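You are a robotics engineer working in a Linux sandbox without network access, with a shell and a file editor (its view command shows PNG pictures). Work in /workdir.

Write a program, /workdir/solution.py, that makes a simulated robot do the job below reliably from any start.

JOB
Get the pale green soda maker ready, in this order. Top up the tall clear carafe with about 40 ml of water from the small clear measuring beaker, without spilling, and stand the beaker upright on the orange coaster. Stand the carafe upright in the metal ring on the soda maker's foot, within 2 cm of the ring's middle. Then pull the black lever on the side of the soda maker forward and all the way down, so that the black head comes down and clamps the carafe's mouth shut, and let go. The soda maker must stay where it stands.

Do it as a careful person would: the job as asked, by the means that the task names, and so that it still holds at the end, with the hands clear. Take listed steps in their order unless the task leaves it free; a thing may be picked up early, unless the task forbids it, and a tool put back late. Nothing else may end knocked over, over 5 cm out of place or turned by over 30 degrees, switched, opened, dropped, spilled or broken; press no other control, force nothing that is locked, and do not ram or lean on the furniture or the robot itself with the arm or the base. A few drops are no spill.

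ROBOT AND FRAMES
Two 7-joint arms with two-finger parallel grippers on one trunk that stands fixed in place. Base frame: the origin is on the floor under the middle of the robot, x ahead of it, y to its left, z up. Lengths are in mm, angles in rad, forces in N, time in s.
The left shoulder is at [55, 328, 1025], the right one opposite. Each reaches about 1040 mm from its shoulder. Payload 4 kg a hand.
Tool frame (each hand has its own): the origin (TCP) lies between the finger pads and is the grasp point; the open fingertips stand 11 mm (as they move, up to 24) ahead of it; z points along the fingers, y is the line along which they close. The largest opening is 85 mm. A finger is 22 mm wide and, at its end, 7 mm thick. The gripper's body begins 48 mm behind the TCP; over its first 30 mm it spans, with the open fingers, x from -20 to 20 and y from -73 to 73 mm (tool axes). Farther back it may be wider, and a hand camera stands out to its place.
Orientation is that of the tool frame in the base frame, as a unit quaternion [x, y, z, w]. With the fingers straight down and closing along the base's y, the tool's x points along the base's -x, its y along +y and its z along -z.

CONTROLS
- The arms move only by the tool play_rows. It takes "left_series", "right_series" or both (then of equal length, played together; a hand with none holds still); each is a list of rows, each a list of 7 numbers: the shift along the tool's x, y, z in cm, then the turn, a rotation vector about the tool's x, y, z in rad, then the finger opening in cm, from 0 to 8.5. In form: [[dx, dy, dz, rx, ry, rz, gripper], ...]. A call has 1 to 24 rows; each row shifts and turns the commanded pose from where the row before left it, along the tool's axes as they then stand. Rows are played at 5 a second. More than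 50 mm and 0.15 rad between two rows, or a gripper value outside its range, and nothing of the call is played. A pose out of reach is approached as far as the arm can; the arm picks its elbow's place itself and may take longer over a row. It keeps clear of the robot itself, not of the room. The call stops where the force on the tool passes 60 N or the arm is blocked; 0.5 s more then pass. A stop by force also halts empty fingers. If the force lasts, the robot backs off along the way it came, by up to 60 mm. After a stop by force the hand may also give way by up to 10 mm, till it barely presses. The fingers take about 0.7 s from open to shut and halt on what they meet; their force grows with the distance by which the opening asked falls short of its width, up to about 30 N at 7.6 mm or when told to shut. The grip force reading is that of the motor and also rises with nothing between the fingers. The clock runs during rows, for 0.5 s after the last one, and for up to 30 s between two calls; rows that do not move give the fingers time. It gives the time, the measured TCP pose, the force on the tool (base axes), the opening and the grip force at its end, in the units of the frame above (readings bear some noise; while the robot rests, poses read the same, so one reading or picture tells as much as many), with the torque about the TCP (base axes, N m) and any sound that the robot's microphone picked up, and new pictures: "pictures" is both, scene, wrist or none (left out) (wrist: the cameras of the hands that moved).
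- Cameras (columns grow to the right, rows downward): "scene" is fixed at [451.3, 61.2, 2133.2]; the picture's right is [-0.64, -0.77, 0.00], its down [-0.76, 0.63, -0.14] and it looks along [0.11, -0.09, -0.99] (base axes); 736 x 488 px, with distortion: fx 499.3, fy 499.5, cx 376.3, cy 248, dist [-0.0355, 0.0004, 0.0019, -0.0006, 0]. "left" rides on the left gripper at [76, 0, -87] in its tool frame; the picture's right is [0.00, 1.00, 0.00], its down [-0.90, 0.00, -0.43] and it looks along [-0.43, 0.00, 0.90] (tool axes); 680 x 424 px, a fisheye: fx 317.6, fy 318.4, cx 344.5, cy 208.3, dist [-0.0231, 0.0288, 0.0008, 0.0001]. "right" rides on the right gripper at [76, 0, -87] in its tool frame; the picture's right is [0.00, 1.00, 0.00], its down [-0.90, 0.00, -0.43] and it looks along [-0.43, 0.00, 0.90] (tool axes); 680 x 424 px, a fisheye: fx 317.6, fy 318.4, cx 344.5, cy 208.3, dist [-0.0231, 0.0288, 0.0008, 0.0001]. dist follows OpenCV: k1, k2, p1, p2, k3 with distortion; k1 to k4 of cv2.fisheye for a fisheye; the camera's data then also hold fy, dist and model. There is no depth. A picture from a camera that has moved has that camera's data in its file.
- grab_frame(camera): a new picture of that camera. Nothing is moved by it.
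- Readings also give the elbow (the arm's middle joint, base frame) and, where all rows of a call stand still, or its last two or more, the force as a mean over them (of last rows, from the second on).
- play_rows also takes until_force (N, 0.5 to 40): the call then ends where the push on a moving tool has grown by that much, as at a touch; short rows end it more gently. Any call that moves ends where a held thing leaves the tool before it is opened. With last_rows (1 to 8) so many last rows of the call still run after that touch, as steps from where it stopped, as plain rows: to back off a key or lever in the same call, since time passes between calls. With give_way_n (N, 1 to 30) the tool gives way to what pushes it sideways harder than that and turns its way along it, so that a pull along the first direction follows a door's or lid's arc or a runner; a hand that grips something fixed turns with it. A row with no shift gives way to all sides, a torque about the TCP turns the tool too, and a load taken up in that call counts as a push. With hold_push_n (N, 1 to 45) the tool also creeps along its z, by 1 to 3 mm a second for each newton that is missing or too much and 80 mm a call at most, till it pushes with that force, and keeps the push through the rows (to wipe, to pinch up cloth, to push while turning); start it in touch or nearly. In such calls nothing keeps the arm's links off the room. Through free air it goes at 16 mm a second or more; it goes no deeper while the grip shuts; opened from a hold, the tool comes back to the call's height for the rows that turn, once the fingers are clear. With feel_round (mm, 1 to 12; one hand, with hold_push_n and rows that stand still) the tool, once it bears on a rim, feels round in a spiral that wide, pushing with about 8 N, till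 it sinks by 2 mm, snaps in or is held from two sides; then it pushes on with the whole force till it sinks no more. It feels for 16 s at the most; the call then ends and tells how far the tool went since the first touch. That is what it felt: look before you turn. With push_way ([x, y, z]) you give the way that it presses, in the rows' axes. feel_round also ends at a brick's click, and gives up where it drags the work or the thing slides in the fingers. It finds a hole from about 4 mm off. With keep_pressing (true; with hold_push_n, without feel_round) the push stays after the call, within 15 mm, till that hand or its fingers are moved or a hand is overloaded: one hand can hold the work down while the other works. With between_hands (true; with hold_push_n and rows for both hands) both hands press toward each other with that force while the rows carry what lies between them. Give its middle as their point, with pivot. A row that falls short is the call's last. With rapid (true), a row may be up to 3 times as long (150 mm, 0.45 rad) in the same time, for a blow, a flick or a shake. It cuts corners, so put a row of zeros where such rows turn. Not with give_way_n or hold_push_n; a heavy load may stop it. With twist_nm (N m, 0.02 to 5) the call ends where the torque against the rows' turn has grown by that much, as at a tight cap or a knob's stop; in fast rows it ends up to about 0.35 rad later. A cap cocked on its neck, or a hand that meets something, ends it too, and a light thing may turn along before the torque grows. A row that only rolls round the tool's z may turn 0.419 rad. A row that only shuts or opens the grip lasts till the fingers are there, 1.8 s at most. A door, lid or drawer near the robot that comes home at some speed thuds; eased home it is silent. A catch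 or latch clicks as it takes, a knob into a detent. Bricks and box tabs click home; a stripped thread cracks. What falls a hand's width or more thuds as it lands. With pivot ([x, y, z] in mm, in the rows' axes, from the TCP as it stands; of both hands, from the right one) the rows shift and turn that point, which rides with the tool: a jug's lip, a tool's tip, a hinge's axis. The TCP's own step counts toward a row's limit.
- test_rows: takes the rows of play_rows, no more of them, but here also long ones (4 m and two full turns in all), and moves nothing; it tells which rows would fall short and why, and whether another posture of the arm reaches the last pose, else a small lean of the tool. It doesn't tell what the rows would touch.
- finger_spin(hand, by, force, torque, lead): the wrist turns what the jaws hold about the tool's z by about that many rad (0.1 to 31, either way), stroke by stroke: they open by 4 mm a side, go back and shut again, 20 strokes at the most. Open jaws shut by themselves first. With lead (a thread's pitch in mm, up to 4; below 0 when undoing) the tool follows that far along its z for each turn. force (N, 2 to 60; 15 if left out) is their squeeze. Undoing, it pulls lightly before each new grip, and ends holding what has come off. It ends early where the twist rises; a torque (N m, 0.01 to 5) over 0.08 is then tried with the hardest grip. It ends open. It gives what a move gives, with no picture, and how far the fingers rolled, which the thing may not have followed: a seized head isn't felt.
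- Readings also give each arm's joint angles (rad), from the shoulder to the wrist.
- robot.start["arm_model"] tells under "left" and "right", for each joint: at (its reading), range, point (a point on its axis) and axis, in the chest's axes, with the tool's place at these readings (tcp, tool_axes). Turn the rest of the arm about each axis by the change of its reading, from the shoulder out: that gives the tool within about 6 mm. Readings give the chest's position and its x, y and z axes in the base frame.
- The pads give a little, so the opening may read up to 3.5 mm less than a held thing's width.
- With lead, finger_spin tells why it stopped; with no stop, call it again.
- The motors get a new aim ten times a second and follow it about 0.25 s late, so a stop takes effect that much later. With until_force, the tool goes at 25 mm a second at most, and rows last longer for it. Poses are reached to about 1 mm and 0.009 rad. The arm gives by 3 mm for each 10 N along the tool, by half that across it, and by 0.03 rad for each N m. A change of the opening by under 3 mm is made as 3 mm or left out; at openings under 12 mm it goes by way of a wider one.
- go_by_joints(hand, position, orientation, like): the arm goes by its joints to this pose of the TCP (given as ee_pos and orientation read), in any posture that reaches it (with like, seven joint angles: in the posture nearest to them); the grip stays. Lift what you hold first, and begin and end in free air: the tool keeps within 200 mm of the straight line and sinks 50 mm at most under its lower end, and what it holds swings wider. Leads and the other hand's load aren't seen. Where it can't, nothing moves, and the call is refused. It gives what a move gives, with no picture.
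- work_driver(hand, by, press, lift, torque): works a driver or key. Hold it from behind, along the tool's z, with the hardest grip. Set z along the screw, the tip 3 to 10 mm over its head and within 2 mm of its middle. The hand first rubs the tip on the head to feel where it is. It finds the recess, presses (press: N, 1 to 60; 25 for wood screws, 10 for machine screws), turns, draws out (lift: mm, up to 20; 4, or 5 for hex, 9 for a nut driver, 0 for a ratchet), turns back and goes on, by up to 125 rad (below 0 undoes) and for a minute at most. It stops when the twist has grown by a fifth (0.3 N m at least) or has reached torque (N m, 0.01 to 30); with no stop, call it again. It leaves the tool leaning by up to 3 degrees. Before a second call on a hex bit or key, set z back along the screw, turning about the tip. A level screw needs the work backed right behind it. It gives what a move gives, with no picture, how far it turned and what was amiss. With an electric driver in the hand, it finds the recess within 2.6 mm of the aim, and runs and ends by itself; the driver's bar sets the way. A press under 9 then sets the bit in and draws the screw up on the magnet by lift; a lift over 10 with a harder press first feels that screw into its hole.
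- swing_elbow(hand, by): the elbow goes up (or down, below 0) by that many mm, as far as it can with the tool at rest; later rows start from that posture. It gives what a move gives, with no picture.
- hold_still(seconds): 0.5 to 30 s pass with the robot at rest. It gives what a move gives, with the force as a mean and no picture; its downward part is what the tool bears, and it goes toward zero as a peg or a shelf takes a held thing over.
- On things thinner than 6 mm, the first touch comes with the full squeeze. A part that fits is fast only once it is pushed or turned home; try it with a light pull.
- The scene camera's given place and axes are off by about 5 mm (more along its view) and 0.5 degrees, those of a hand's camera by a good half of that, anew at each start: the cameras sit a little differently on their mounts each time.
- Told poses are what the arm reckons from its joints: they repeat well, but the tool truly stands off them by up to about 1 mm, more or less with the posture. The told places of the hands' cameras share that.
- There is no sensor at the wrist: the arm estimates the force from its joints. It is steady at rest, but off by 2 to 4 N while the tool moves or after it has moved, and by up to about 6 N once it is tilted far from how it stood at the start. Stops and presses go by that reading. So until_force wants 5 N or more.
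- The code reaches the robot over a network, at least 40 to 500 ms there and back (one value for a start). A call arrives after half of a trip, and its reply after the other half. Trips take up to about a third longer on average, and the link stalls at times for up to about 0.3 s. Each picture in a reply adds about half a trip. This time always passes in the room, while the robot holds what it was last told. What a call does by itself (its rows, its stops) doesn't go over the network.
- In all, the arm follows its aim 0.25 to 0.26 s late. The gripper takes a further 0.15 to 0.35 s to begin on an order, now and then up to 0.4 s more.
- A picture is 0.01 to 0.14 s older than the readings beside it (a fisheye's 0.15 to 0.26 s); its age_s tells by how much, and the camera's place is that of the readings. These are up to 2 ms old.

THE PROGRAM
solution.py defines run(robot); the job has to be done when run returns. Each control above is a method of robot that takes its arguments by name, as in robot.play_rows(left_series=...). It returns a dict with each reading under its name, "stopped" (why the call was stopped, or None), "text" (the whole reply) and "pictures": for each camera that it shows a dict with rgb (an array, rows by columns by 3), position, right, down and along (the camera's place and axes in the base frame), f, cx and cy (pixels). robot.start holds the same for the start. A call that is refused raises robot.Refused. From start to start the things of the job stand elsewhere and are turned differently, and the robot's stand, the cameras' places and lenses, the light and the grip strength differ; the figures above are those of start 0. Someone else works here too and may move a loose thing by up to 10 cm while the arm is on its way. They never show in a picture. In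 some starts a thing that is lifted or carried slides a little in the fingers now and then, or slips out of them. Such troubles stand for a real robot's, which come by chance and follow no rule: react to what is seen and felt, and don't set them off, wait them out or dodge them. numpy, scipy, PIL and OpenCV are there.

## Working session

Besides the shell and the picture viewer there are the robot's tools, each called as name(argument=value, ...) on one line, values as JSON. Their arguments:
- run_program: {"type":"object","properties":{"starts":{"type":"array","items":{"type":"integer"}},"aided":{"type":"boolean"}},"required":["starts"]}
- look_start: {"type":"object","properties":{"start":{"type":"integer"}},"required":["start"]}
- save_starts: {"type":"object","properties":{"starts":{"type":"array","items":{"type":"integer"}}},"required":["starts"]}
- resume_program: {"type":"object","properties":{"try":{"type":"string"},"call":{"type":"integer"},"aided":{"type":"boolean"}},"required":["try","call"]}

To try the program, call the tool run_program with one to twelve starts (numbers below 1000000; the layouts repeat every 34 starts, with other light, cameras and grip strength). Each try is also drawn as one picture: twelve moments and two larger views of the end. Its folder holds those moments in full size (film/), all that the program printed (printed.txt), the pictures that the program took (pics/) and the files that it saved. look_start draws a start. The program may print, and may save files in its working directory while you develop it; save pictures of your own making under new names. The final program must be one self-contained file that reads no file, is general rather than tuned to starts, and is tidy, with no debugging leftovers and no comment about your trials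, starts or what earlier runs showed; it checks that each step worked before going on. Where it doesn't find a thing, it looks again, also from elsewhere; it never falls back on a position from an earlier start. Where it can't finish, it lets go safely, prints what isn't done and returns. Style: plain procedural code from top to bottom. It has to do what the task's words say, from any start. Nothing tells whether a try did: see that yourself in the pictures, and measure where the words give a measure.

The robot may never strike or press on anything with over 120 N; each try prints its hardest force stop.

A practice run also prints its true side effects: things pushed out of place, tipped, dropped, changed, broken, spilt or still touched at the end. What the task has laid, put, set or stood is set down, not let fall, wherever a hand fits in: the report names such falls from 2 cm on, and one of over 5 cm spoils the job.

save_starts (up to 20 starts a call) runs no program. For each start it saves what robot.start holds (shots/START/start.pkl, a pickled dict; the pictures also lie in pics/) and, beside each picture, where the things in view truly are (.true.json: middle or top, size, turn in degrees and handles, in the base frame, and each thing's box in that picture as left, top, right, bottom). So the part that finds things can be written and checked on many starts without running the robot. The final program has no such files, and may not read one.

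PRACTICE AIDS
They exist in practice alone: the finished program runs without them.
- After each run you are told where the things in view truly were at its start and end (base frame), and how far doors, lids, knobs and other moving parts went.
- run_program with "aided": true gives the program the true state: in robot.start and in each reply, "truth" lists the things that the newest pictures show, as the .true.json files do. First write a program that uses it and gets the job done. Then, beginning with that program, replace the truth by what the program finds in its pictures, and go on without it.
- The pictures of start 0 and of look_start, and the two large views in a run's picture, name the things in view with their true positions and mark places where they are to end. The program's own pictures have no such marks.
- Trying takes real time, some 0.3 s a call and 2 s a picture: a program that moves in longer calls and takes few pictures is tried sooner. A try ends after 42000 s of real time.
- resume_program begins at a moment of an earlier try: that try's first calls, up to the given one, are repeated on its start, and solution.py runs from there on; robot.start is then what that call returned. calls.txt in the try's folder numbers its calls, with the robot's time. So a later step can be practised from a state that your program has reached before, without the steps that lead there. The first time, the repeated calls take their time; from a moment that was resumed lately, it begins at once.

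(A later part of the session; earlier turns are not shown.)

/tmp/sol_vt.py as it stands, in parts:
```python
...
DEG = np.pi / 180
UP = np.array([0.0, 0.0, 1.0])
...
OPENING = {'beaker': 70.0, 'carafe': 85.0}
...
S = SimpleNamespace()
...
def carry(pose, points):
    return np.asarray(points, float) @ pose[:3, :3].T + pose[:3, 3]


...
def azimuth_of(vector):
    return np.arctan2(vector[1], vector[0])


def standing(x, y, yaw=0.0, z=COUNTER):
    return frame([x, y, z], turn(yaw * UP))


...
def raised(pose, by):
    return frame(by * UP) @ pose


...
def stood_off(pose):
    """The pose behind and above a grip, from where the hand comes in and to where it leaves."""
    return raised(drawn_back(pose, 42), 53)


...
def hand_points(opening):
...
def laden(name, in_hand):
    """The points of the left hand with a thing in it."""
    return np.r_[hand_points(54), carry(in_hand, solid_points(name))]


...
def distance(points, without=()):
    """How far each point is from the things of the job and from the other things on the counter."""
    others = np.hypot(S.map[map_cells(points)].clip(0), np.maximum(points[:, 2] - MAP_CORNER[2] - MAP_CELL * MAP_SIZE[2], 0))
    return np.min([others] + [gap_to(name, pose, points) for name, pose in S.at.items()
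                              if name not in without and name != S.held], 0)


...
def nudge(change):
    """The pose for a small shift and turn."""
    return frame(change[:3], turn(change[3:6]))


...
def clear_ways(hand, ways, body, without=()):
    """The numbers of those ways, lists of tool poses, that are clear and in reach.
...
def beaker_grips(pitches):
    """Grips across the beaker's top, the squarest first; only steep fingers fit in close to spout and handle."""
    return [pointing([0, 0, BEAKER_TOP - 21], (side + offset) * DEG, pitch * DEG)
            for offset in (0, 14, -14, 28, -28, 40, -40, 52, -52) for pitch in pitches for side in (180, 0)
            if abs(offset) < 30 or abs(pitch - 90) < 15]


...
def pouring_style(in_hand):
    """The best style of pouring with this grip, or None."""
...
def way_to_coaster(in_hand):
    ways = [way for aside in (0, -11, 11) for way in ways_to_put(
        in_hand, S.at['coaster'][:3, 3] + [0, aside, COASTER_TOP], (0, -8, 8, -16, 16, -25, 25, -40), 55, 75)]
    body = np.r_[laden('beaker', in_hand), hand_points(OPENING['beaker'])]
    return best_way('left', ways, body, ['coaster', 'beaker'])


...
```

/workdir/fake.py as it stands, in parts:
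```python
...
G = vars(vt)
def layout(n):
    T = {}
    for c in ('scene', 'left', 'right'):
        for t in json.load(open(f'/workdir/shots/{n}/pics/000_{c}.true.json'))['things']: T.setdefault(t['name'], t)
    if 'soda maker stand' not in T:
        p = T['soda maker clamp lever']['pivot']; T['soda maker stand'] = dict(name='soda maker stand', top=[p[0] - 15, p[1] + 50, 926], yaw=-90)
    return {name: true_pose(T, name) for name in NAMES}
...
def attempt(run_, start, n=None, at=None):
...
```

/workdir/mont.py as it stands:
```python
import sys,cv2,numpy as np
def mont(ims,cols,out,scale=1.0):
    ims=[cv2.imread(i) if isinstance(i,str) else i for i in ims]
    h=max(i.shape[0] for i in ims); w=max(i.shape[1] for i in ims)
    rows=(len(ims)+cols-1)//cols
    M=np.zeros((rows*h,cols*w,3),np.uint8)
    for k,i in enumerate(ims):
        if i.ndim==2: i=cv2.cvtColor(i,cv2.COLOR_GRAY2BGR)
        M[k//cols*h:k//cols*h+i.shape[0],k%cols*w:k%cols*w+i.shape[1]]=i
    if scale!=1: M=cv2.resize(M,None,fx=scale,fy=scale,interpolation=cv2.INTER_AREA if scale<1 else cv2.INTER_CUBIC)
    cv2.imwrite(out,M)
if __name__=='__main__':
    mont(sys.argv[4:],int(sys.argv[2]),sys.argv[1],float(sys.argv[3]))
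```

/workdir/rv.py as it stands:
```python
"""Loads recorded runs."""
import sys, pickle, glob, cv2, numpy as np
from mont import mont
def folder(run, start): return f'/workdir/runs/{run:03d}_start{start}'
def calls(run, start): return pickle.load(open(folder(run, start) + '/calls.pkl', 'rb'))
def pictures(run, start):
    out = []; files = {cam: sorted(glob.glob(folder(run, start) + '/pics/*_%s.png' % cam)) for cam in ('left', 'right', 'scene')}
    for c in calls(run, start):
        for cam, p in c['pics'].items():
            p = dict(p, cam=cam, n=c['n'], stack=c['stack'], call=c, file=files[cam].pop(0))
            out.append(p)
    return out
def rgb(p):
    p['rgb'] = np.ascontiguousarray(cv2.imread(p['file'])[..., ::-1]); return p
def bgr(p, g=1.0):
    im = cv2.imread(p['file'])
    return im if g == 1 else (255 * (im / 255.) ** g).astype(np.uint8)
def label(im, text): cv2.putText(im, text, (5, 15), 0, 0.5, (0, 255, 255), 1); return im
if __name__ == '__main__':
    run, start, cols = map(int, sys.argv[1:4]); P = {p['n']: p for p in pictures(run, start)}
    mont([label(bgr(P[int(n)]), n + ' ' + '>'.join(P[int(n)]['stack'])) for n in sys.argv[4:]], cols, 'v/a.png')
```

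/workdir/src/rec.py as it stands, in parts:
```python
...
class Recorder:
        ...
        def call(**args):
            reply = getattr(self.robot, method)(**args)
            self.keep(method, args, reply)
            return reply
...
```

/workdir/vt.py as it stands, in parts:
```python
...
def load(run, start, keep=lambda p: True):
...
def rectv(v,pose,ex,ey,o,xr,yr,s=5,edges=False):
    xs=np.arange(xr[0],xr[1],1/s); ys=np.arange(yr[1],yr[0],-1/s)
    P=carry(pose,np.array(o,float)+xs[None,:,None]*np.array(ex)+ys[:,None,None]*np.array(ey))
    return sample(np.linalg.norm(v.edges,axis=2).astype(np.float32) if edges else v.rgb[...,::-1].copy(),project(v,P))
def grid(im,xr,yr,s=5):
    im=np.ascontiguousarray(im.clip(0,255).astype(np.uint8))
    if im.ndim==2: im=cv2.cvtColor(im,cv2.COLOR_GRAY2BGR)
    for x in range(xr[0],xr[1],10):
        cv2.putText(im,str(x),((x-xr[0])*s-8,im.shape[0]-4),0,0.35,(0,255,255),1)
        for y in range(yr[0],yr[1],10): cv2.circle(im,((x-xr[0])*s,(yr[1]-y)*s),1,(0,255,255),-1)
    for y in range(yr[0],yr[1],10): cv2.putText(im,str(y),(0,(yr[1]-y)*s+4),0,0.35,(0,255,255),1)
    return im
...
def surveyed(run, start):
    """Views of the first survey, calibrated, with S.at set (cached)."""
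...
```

View /workdir/v/a.png

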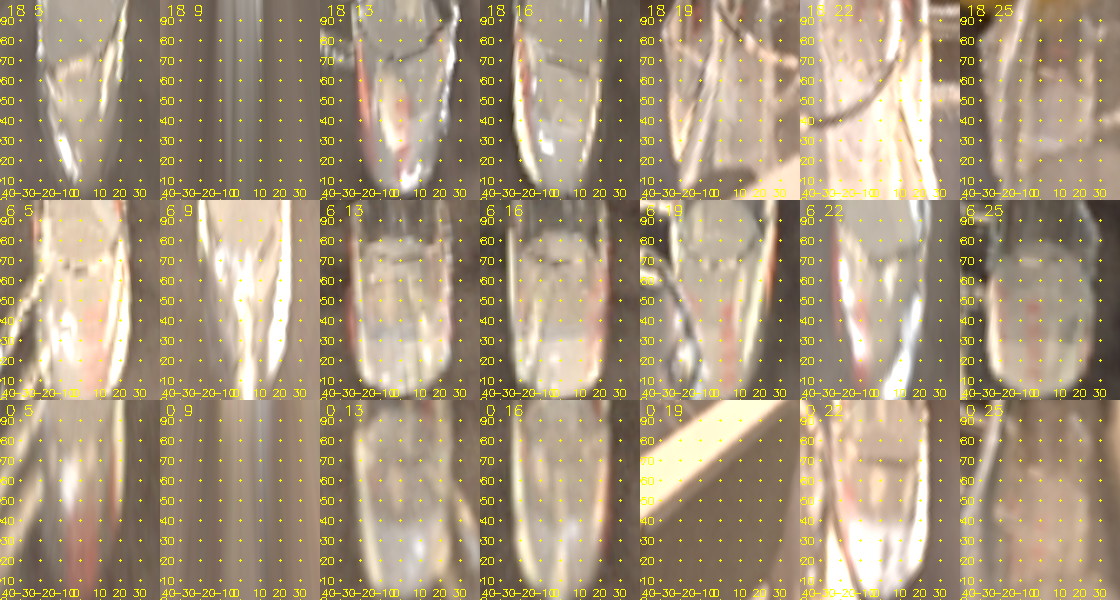

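```bash
cd /workdir && python rv.py 13 18 2 43 49 56 63 55 62
```

```text
(no output)
```

View /workdir/v/a.png

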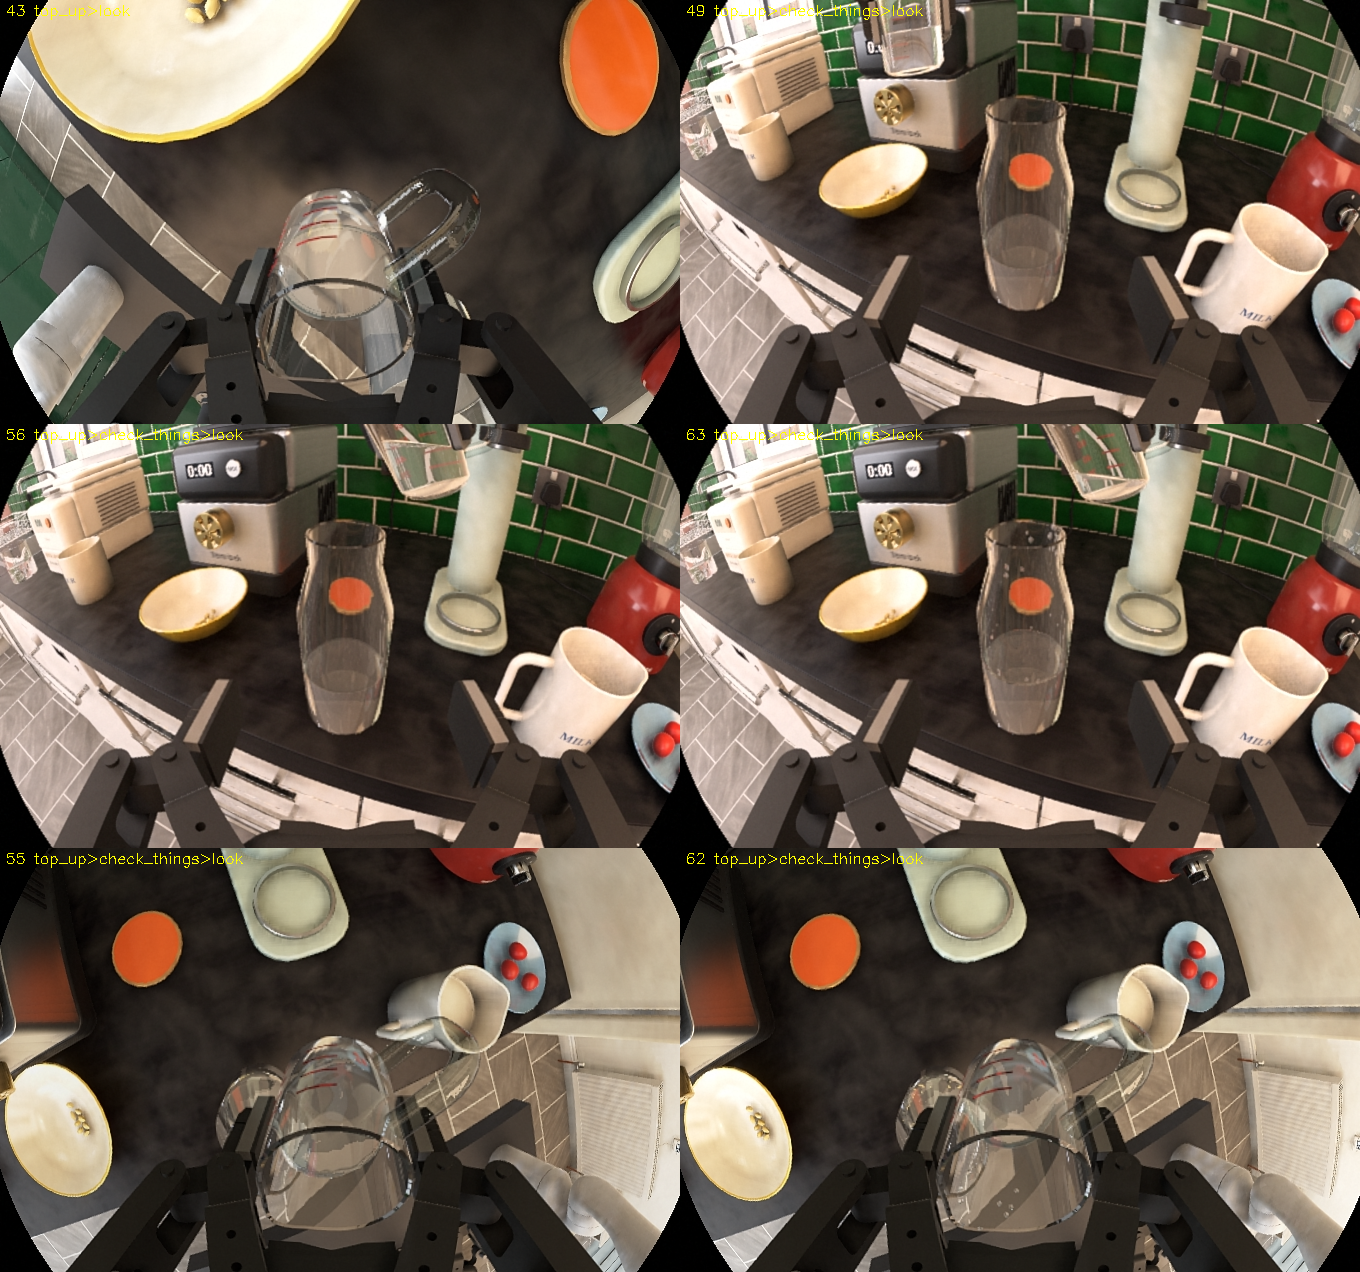

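```bash
cd /workdir && export OMP_NUM_THREADS=1 OPENBLAS_NUM_THREADS=1 && cat > t_l5.py <<'E'
from vt import *
run,start=13,18
surveyed(run,start); M=dict(S.mount); at=dict(S.at)
V=load(run,start,lambda p:p['n'] in (49,56,63,161,169,160,168)); S.mount=M
for v in V: v.pose=v.told@nudge(M[v.camera])
ims=[]
for v in V:
    if v.n in(49,56,63,161,169):
        pose=v.left@v.call['in_hand'] if v.n<165 else v.truth['beaker']
        c=carry(pose,[0,0,0]); a=azimuth_of(v.pose[:3,3]-c); P=standing(*c[:2],a,c[2])
        im=rectv(v,P,[0,1,0],[0,0,1],[25,0,0],(-50,50),(-20,70),s=3)
        im=255*(im/255).clip(0,1)**0.8
        ims.append(rv.label(grid(im,(-50,50),(-20,70),3),'%d %d'%(start,v.n)))
for v in V:
    if v.n in(56,63):
        c=at['carafe'][:3,3]; a=azimuth_of(v.pose[:3,3]-c); P=standing(*c[:2],a,c[2])
        im=rectv(v,P,[0,1,0],[0,0,1],[36.3,0,0],(-50,50),(40,130),s=3)
        im=255*(im/160).clip(0,1)**0.8
        ims.append(rv.label(grid(im,(-50,50),(40,130),3),'%d %d'%(start,v.n)))
mont(ims,4,'v/a.png')
E
python t_l5.py
```

```text
(no output)
```

View /workdir/v/a.png

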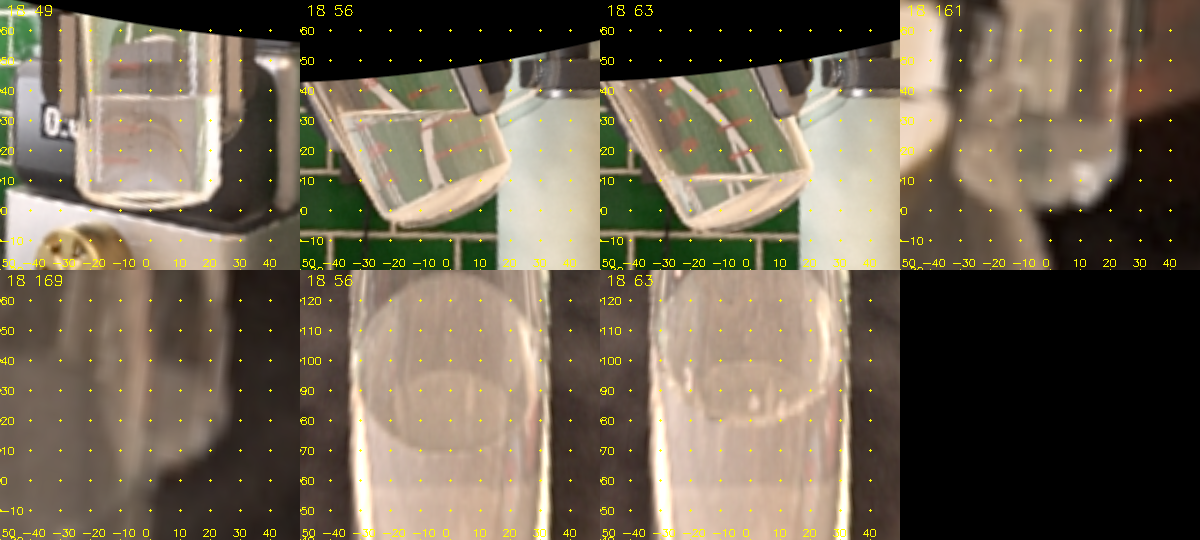

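```bash
cd /workdir; export OMP_NUM_THREADS=1 OPENBLAS_NUM_THREADS=1; cat /tmp/a.txt /tmp/b.txt | cut -c1-250; python - <<'E'
from fake import *
for n in range(34):
    L=layout(n); s=L['maker'][:2,3]
    print(n,s.astype(int),'carafe',(L['carafe'][:2,3]-s).astype(int),'beaker',(L['beaker'][:2,3]-s).astype(int),int(azimuth_of(L['beaker'][:3,0])/DEG),'coaster',(L['coaster'][:2,3]-s).astype(int))
E
```

```text
13_0:0 14s 42 hops, least 0 l [-11, 54, 19] pitcher [-164, -77, 1032] map0 carafe_to_ring>take>travel: b az166 p90 | b az166 p64 | c az-5 p8
13_9:1 15s 44 hops, least 35 l [17, -68, -21] dish [-215, 293, 980] map29 top_up>take_beaker>take: b az-140 p90 | b az180 p52 | c az-20 p8
13_12:2 12s 45 hops, least 13 l [-6, -78, -45] pasta [-47, 264, 1061] map19 carafe_to_ring>take>set_fingers: b az140 p90 | b az28 p40 | c az-20 p8
13_1:3 25s 43 hops, least 23 l [-108, 39, 18] handle [-176, -2, 1024] map29 carafe_to_ring>travel: b az180 p90 | b az180 p52 | c az-20 p8 | jump 0.32 run | jump 0.34 run
13_1:4 8s 23 hops, least 35 l [17, -68, -21] dish [-215, 293, 980] map21 top_up>take_beaker>take: b az-140 p90 | !!! there is no room to set the beaker down @run>beaker_to_coaster>take_beaker>put_aside
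13_18:5 17s 40 hops, least 28 l [-176, 38, 17] handle [-170, 2, 960] map35 carafe_to_ring>travel: b az14 p78 | b az0 p64 | c az-5 p8
13_0:6 11s 33 hops, least 19 l [17, -78, -84] pasta [49, 258, 1130] map0 carafe_to_ring>take>set_fingers: b az180 p90 | b az180 p64 | c az-5 p8
13_9:7 9s 35 hops, least 8 l [11, -47, 19] dish [-165, 290, 943] map9 top_up>take_beaker>take: b az28 p78 | jump 0.33 top_up | b az0 p64 | c az-5 p8
10_4:8 21s 48 hops, least 28 l [17, -78, -84] pasta [-39, 249, 1119] map9 carafe_to_ring>take>set_fingers: b az-166 p90 | b az180 p52 | c az-20 p8 | jump 0.31 run
13_1:9 14s 43 hops, least 11 l [17, -76, -21] pasta [68, 266, 1070] map9 carafe_to_ring>take>set_fingers: b az-152 p90 | b az180 p52 | c az-20 p8
13_9:10 10s 44 hops, least 15 l [-11, -47, 19] dish [-116, 283, 940] map13 top_up>take_beaker>take: b az152 p90 | b az180 p52 | c az-5 p8
13_12:11 14s 41 hops, least 11 l [-17, -68, -21] pasta [-57, 267, 1075] map9 beaker_to_coaster>take_beaker>take: b az-140 p90 | b az0 p52 | c az-5 p8
13_1:12 14s 43 hops, least 16 l [17, -70, -45] pasta [-65, 267, 1007] map13 beaker_to_coaster>take_beaker>take: b az140 p90 | b az-14 p64 | c az-5 p8
13_9:13 10s 40 hops, least 31 l [17, -76, -21] pasta [-8, 246, 1074] map9 carafe_to_ring>take>set_fingers: b az166 p90 | b az180 p64 | c az-5 p8
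13_12:14 9s 36 hops, least 3 l [75, -33, -140] pasta [-54, 274, 1194] map9 beaker_to_coaster>take_beaker>put_aside: b az-152 p90 | b az180 p64 | c az-5 p8
13_0:15 12s 42 hops, least 29 l [17, -68, -21] dish [-172, 278, 980] map21 top_up>take_beaker>take: b az-180 p90 | b az180 p52 | c az-20 p8
13_1:16 10s 28 hops, least 18 l [17, 68, -21] dish [-154, 293, 980] map13 top_up>take_beaker>take: b az-40 p90 | !!! there is no room to set the beaker down @run>beaker_to_coaster>take_beaker>put_aside
13_12:17 14s 49 hops, least 18 l [17, -68, -21] pasta [-64, 264, 992] map21 beaker_to_coaster>take_beaker>take: b az-152 p90 | b az-14 p52 | c az-50 p8
13_0:18 10s 37 hops, least 0 r [-11, 42, 19] pitcher [-226, -113, 986] map0 top_up>watch>travel: b az-140 p90 | b az180 p64 | c az10 p8 | !!! there is no room for the hand @run>carafe_to_ring>watch>needed
13_1:19 20s 42 hops, least 4 l [17, -78, -84] pasta [-41, 273, 1119] map9 carafe_to_ring>take>set_fingers: b az-152 p90 | b az180 p52 | c az-20 p8 | jump 0.31 run
10_4:20 13s 42 hops, least 34 l [17, -68, -21] pasta [15, 243, 984] map19 beaker_to_coaster>stand_on>let_go: b az-152 p78 | b az166 p52 | c az-20 p8 | jump 0.54 run
13_1:21 15s 43 hops, least 9 l [17, -76, -21] pasta [-24, 268, 1070] map9 carafe_to_ring>take>set_fingers: b az180 p90 | b az166 p52 | c az-20 p8 | jump 0.32 run | jump 0.34 run
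13_9:22 14s 42 hops, least 25 l [17, -68, -21] dish [-202, 298, 980] map16 top_up>take_beaker>take: b az-152 p90 | b az152 p64 | c az-50 p8
10_4:23 6s 16 hops, least 54 r [-17, -78, -84] fridge [-414, -403, 1214] map100 : c az-35 p8 | !!! there is no room to set the carafe down @run>top_up>take_beaker>put_aside
13_0:24 11s 31 hops, least 0 r [-11, 42, -20] fridge [-246, -470, 1128] map0 top_up>travel: b az152 p78 | b az180 p52 | c az-20 p8 | !!! there is no room for the hand @run>carafe_to_ring>watch>needed
13_9:25 8s 43 hops, least 40 l [-176, 38, 17] handle [-155, 8, 965] map39 carafe_to_ring>travel: b az180 p78 | c az-5 p8
13_18:26 10s 40 hops, least 14 l [17, -78, -45] pasta [-45, 263, 1089] map0 carafe_to_ring>take>set_fingers: b az-180 p90 | b az180 p52 | c az-20 p8
13_1:27 17s 40 hops, least 10 l [17, -78, -84] pasta [34, 267, 1119] map9 carafe_to_ring>take>set_fingers: b az180 p90 | b az152 p52 | c az-20 p8
13_9:28 12s 42 hops, least 24 l [-32, 3, -9] dish [-142, 274, 974] map21 top_up>take_beaker>take: b az-180 p90 | b az-166 p64 | c az-20 p8 | jump 0.32 run | jump 0.34 run
10_4:29 10s 26 hops, least 19 l [17, 68, -21] dish [-115, 291, 980] map13 top_up>take_beaker>take: b az152 p90 | !!! there is no room to set the beaker down @run>beaker_to_coaster>take_beaker>put_aside
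13_1:30 28s 17 hops, least 50 l [-17, 76, -21] handle [-189, -3, 1073] map45 top_up>take_beaker>take: c az-20 p8 | !!! there is no room to set the carafe down @run>top_up>take_beaker>put_aside
13_9:31 10s 39 hops, least 27 l [-17, -78, -84] pasta [-33, 250, 1129] map9 carafe_to_ring>take>set_fingers: b az0 p78 | c az-5 p8
13_12:32 13s 43 hops, least 15 l [17, -68, -21] pasta [22, 262, 984] map19 beaker_to_coaster>stand_on>let_go: b az180 p90 | b az180 p52 | c az-20 p8
13_9:33 15s 52 hops, least 9 l [11, -47, 19] dish [-185, 297, 951] map9 beaker_to_coaster>take_beaker>take: b az-140 p90 | b az180 p52 | c az-20 p8 | jump 0.54 run
0 [705 -60] carafe [-236  102] beaker [-199  214] -48 coaster [111 196]
1 [755 -60] carafe [-179   85] beaker [-184  230] 180 coaster [ 54 162]
2 [755 -60] carafe [-187  102] beaker [-195  218] -12 coaster [ 23 186]
3 [ 755 -110] carafe [-192   39] beaker [-125  156] -148 coaster [ 68 159]
4 [805 -60] carafe [-234  117] beaker [-184  230] 180 coaster [ 76 190]
5 [705 -60] carafe [-240   92] beaker [-237  227] 69 coaster [ 61 159]
6 [ 705 -110] carafe [-237  125] beaker [-115  172] -59 coaster [ 89 191]
7 [755 -10] carafe [-200  128] beaker [-144  245] 14 coaster [ 75 159]
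8 [805 -10] carafe [-181   61] beaker [-212  223] -170 coaster [ 25 171]
9 [755 -60] carafe [-172   51] beaker [-219  235] -3 coaster [104 195]
10 [755 -10] carafe [-213   65] beaker [-133  238] 174 coaster [ 82 135]
11 [755 -10] carafe [-190  125] beaker [-184  230] 180 coaster [102 130]
12 [755 -60] carafe [-222  148] beaker [-189   29] 174 coaster [  3 151]
13 [755 -10] carafe [-226  110] beaker [-173  213] -56 coaster [ 25 188]
14 [755 -60] carafe [-212  138] beaker [-184  230] 180 coaster [-23 180]
15 [705 -60] carafe [-193   46] beaker [-211  219] 160 coaster [111 170]
16 [805 -60] carafe [-179  140] beaker [-184  230] 180 coaster [ 23 172]
17 [755 -10] carafe [-218  135] beaker [-184  230] 180 coaster [  3 145]
18 [705 -10] carafe [-205  120] beaker [-184  230] 180 coaster [ 17 189]
19 [805 -10] carafe [-163   55] beaker [-224  237] 171 coaster [ 23 195]
20 [805 -60] carafe [-214   99] beaker [-242  243] 164 coaster [ 43 181]
21 [ 755 -110] carafe [-229   69] beaker [-212  194] -149 coaster [ 12 197]
22 [755 -10] carafe [-232  137] beaker [-184  230] 180 coaster [ 77 184]
23 [805 -10] carafe [-217  122] beaker [-185  243] -10 coaster [106 135]
24 [705 -10] carafe [-172   36] beaker [-150  126] -26 coaster [151 130]
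25 [755 -60] carafe [-238   90] beaker [-233  245] 79 coaster [-61 156]
26 [705 -60] carafe [-151   37] beaker [-164  241] 67 coaster [ -5 196]
27 [755 -60] carafe [-228   81] beaker [-138  192] 155 coaster [ 98 189]
28 [ 755 -110] carafe [-244   90] beaker [-148  242] 73 coaster [ 55 143]
29 [805 -60] carafe [-208  121] beaker [-133  223] -1 coaster [ 33 169]
30 [755 -60] carafe [-141   60] beaker [-107  232] 39 coaster [ 42 165]
31 [755 -10] carafe [-209   90] beaker [-185  202] -47 coaster [  0 156]
32 [755 -60] carafe [-193   50] beaker [-194  213] -148 coaster [ 50 200]
33 [805 -60] carafe [-187  128] beaker [-184  230] 180 coaster [-24 178]
```

```bash
cd /workdir && export OMP_NUM_THREADS=1 OPENBLAS_NUM_THREADS=1; cat > t_aside.py <<'E'
from fake import *
import fake
def dbg_put_aside(yaws, helps):
    name, before = S.held, S.at[S.held]
    places = S.counter_places; s=S.at['maker'][:2,3]
    merit = np.minimum(distance(places + 30 * UP), 105) - 0.15 * np.linalg.norm(places - before[:3, 3], axis=1)
    best=places[np.argsort(-merit)[:40]]
    builtins.print(name,'places',(best[:,:2]-s).astype(int).tolist()[:40:3], distance(best+30*UP).astype(int)[:40:3])
    stands = [standing(*place[:2], yaw) for place in best for yaw in yaws]
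    ways = [[stood_off(down), down] for down in stands @ np.linalg.inv(S.in_hand)]
    body=np.r_[laden(name, S.in_hand), hand_points(OPENING[name])]
    ok=list(clear_ways('left', ways, body)); builtins.print('clear',len(ok),[(k//len(yaws),k%len(yaws)) for k in map(int,ok)][:30])
    for number in ok[:12]:
        S.held, S.at[name] = None, stands[number]
        grips=beaker_grips([52, 40, 64, 28])[:8] if name=='beaker' else beaker_grips([90, 78, 102])
        w = [[stood_off(S.at['beaker'] @ grip), S.at['beaker'] @ grip, raised(S.at['beaker'] @ grip, 40)] for grip in grips]
        builtins.print((stands[number][:2,3]-s).astype(int),number%len(yaws),'take',[int(k) for k in clear_ways('left', w, hand_points(70), ['beaker'])],'serves',[way_to_coaster(np.linalg.inv(g)) is not None for g in grips] if name=='beaker' else [pouring_style(np.linalg.inv(g)) is not None for g in grips[:12]])
        S.held, S.at[name] = name, before
    raise SystemExit
G['put_aside']=dbg_put_aside
for a in sys.argv[1:]:
    builtins.print(a, attempt(*map(int, a.replace(':', '_').split('_'))), flush=True)
E
python t_aside.py 13_1:4 13_1:16 > /tmp/a.txt & python t_aside.py 10_4:29 10_4:23 13_1:30 > /tmp/b.txt; wait; cat /tmp/a.txt /tmp/b.txt | cut -c1-260
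```

```text
beaker places [[-85, 170], [-85, 150], [-65, 170], [-145, 210], [-205, 230], [-125, 170], [-185, 230], [-85, 210], [-45, 150], [-45, 190], [-145, 230], [-65, 130], [-125, 230], [-105, 230]] [113 102  97  79  73  82  65  75  82  76  59  76  59  59]
clear 21 [(12, 0), (16, 0), (10, 0), (18, 0), (16, 2), (10, 2), (34, 0), (20, 2), (9, 0), (9, 2), (9, 3), (34, 1), (12, 2), (12, 3), (25, 0), (20, 0), (36, 1), (31, 0), (28, 2), (31, 2), (28, 0)]
[-205  230] 0 take [] serves [True, True, True, True, False, False, True, True]
[-145  190] 0 take [] serves [True, True, True, True, False, False, True, True]
[-165  210] 0 take [] serves [True, True, True, True, False, False, True, True]
[-185  230] 0 take [] serves [True, True, True, True, False, False, True, True]
[-145  190] 2 take [] serves [True, True, True, True, False, False, True, True]
[-165  210] 2 take [] serves [True, True, True, True, False, False, True, True]
[-205  250] 0 take [] serves [True, True, True, True, False, False, True, True]
[-185  210] 2 take [] serves [True, True, True, True, False, False, True, True]
[-145  210] 0 take [] serves [True, True, True, True, False, False, True, True]
[-145  210] 2 take [4] serves [True, True, True, True, False, False, True, True]
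[-145  210] 3 take [5] serves [True, True, True, True, False, False, True, True]
[-205  250] 1 take [] serves [True, True, True, True, False, False, True, True]
13_1:4 33s 23 hops, least 35 l [17, -68, -21] dish [-215, 293, 980] map21 top_up>take_beaker>take: b az-140 p90
beaker places [[-85, 210], [-145, 230], [-105, 210], [-105, 230], [-85, 170], [-85, 150], [-65, 210], [-205, 270], [-125, 50], [-65, 130], [-165, 30], [-65, 190], [-105, 250], [-185, 30]] [70 57 62 59 59 55 53 40 60 55 60 48 40 57]
clear 7 [(1, 2), (4, 0), (5, 3), (29, 1), (29, 2), (29, 3), (37, 3)]
[-205  250] 2 take [] serves [True, True, True, True, True, True, True, True]
[-185  230] 0 take [] serves [True, True, True, True, True, True, True, True]
[-125  230] 3 take [] serves [True, True, True, True, True, True, True, True]
[-125  250] 1 take [] serves [True, True, True, True, True, True, True, True]
[-125  250] 2 take [] serves [True, True, True, True, True, True, True, True]
[-125  250] 3 take [] serves [True, True, True, True, True, True, True, True]
[-205   50] 3 take [] serves [True, True, True, True, True, True, True, True]
13_1:16 23s 28 hops, least 18 l [17, 68, -21] dish [-154, 293, 980] map13 top_up>take_beaker>take: b az-40 p90
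beaker places [[-135, 210], [-95, 190], [-155, 210], [-215, 230], [-155, 230], [-95, 110], [-175, 230], [-95, 210], [-115, 150], [-195, 210], [-115, 130], [-115, 70], [-115, 110], [-55, 190]] [76 75 64 70 59 74 60 57 58 50 54 61 54 48]
clear 5 [(9, 3), (11, 3), (12, 2), (18, 2), (27, 3)]
[-215  230] 3 take [] serves [True, True, True, True, True, True, False, False]
[-195  230] 3 take [] serves [True, True, True, True, True, True, False, False]
[-155  230] 2 take [] serves [True, True, True, True, True, True, False, False]
[-175  230] 2 take [] serves [True, True, True, True, True, True, False, False]
[-195  210] 3 take [] serves [True, True, True, True, True, True, False, False]
10_4:29 21s 26 hops, least 19 l [17, 68, -21] dish [-115, 291, 980] map13 top_up>take_beaker>take: b az152 p90
carafe places [[-215, 110], [-195, 90], [-155, 110], [-215, 130], [-135, 130], [-195, 130], [-155, 70], [-135, 90], [-115, 110], [-215, 150], [-75, 170], [-195, 50], [-35, 170], [-35, 150]] [110 112 111  91  98  87  93  89  87  72  89  74  89  87]
clear 102 [(0, 0), (0, 1), (0, 2), (1, 0), (1, 1), (1, 2), (2, 0), (2, 1), (2, 2), (3, 0), (3, 1), (3, 2), (4, 0), (4, 1), (4, 2), (5, 0), (5, 1), (5, 2), (6, 0), (6, 1), (6, 2), (7, 0), (7, 1), (7, 2), (8, 0), (8, 1), (8, 2), (9, 0), (9, 1), (9, 2)]
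[-215  110] 0 take [45, 50, 53, 46] serves [True, True, True, False, False, True, True, True, True, True, True, True]
[-215  110] 1 take [45, 50, 53, 46] serves [True, True, True, False, False, True, True, True, True, True, True, True]
[-215  110] 2 take [45, 50, 53, 46] serves [True, True, True, False, False, True, True, True, True, True, True, True]
[-195  110] 0 take [45, 46, 50] serves [True, True, True, False, False, True, True, True, True, False, False, True]
[-195  110] 1 take [45, 46, 50] serves [True, True, True, False, False, True, True, True, True, False, False, True]
[-195  110] 2 take [45, 46, 50] serves [True, True, True, False, False, True, True, True, True, False, False, True]
[-215   90] 0 take [45, 46, 50, 53] serves [True, True, True, False, False, True, True, True, True, True, False, True]
[-215   90] 1 take [45, 46, 50, 53] serves [True, True, True, False, False, True, True, True, True, True, False, True]
[-215   90] 2 take [45, 46, 50, 53] serves [True, True, True, False, False, True, True, True, True, True, False, True]
[-195   90] 0 take [45, 46, 50, 53] serves [True, True, True, False, False, True, True, True, True, False, False, True]
[-195   90] 1 take [45, 46, 50, 53] serves [True, True, True, False, False, True, True, True, True, False, False, True]
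[-195   90] 2 take [45, 46, 50, 53] serves [True, True, True, False, False, True, True, True, True, False, False, True]
10_4:23 27s 16 hops, least 54 r [-17, -78, -84] fridge [-414, -403, 1214] map100 : c az-35 p8
carafe places [[-185, 90], [-145, 90], [-205, 70], [-145, 50], [-185, 110], [-105, 110], [-205, 50], [-205, 130], [-145, 30], [-165, 30], [-65, 130], [-125, 30], [-105, 70], [-65, 110]] [103  97  95  79  84  80  77  76  63  60  68  54  53  58]
clear 113 [(0, 0), (0, 1), (0, 2), (1, 0), (1, 1), (1, 2), (2, 0), (2, 1), (2, 2), (3, 0), (3, 1), (3, 2), (4, 0), (4, 1), (4, 2), (5, 0), (5, 1), (5, 2), (6, 0), (6, 1), (6, 2), (7, 0), (7, 1), (7, 2), (8, 0), (8, 1), (8, 2), (9, 0), (9, 1), (9, 2)]
[-185   90] 0 take [30, 42, 46, 4, 6, 16, 18, 21, 34, 33, 43, 45, 49, 51] serves [True, True, True, False, False, True, True, True, True, False, False, True]
[-185   90] 1 take [30, 42, 46, 4, 6, 16, 18, 21, 34, 33, 43, 45, 49, 51] serves [True, True, True, False, False, True, True, True, True, False, False, True]
[-185   90] 2 take [30, 42, 46, 4, 6, 16, 18, 21, 34, 33, 43, 45, 49, 51] serves [True, True, True, False, False, True, True, True, True, False, False, True]
[-205   90] 0 take [34, 30, 42, 46, 10, 22, 4, 6, 16, 18, 21, 33, 43, 45, 49, 51] serves [True, True, True, False, False, True, True, True, True, True, True, True]
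[-205   90] 1 take [34, 30, 42, 46, 10, 22, 4, 6, 16, 18, 21, 33, 43, 45, 49, 51] serves [True, True, True, False, False, True, True, True, True, True, True, True]
[-205   90] 2 take [34, 30, 42, 46, 10, 22, 4, 6, 16, 18, 21, 33, 43, 45, 49, 51] serves [True, True, True, False, False, True, True, True, True, True, True, True]
[-165   90] 0 take [42, 4, 30, 6, 16, 18, 21, 33, 43, 45, 49, 51, 46] serves [True, True, True, False, False, True, True, True, True, False, False, True]
[-165   90] 1 take [42, 4, 30, 6, 16, 18, 21, 33, 43, 45, 49, 51, 46] serves [True, True, True, False, False, True, True, True, True, False, False, True]
[-165   90] 2 take [42, 4, 30, 6, 16, 18, 21, 33, 43, 45, 49, 51, 46] serves [True, True, True, False, False, True, True, True, True, False, False, True]
[-145   90] 0 take [4, 6, 16, 21, 33, 18, 42, 30, 43, 45, 49, 51] serves [True, True, True, False, False, True, True, True, True, False, False, True]
[-145   90] 1 take [4, 6, 16, 21, 33, 18, 42, 30, 43, 45, 49, 51] serves [True, True, True, False, False, True, True, True, True, False, False, True]
[-145   90] 2 take [4, 6, 16, 21, 33, 18, 42, 30, 43, 45, 49, 51] serves [True, True, True, False, False, True, True, True, True, False, False, True]
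13_1:30 33s 17 hops, least 50 l [-17, 76, -21] handle [-189, -3, 1073] map45 top_up>take_beaker>take: c az-20 p8
```

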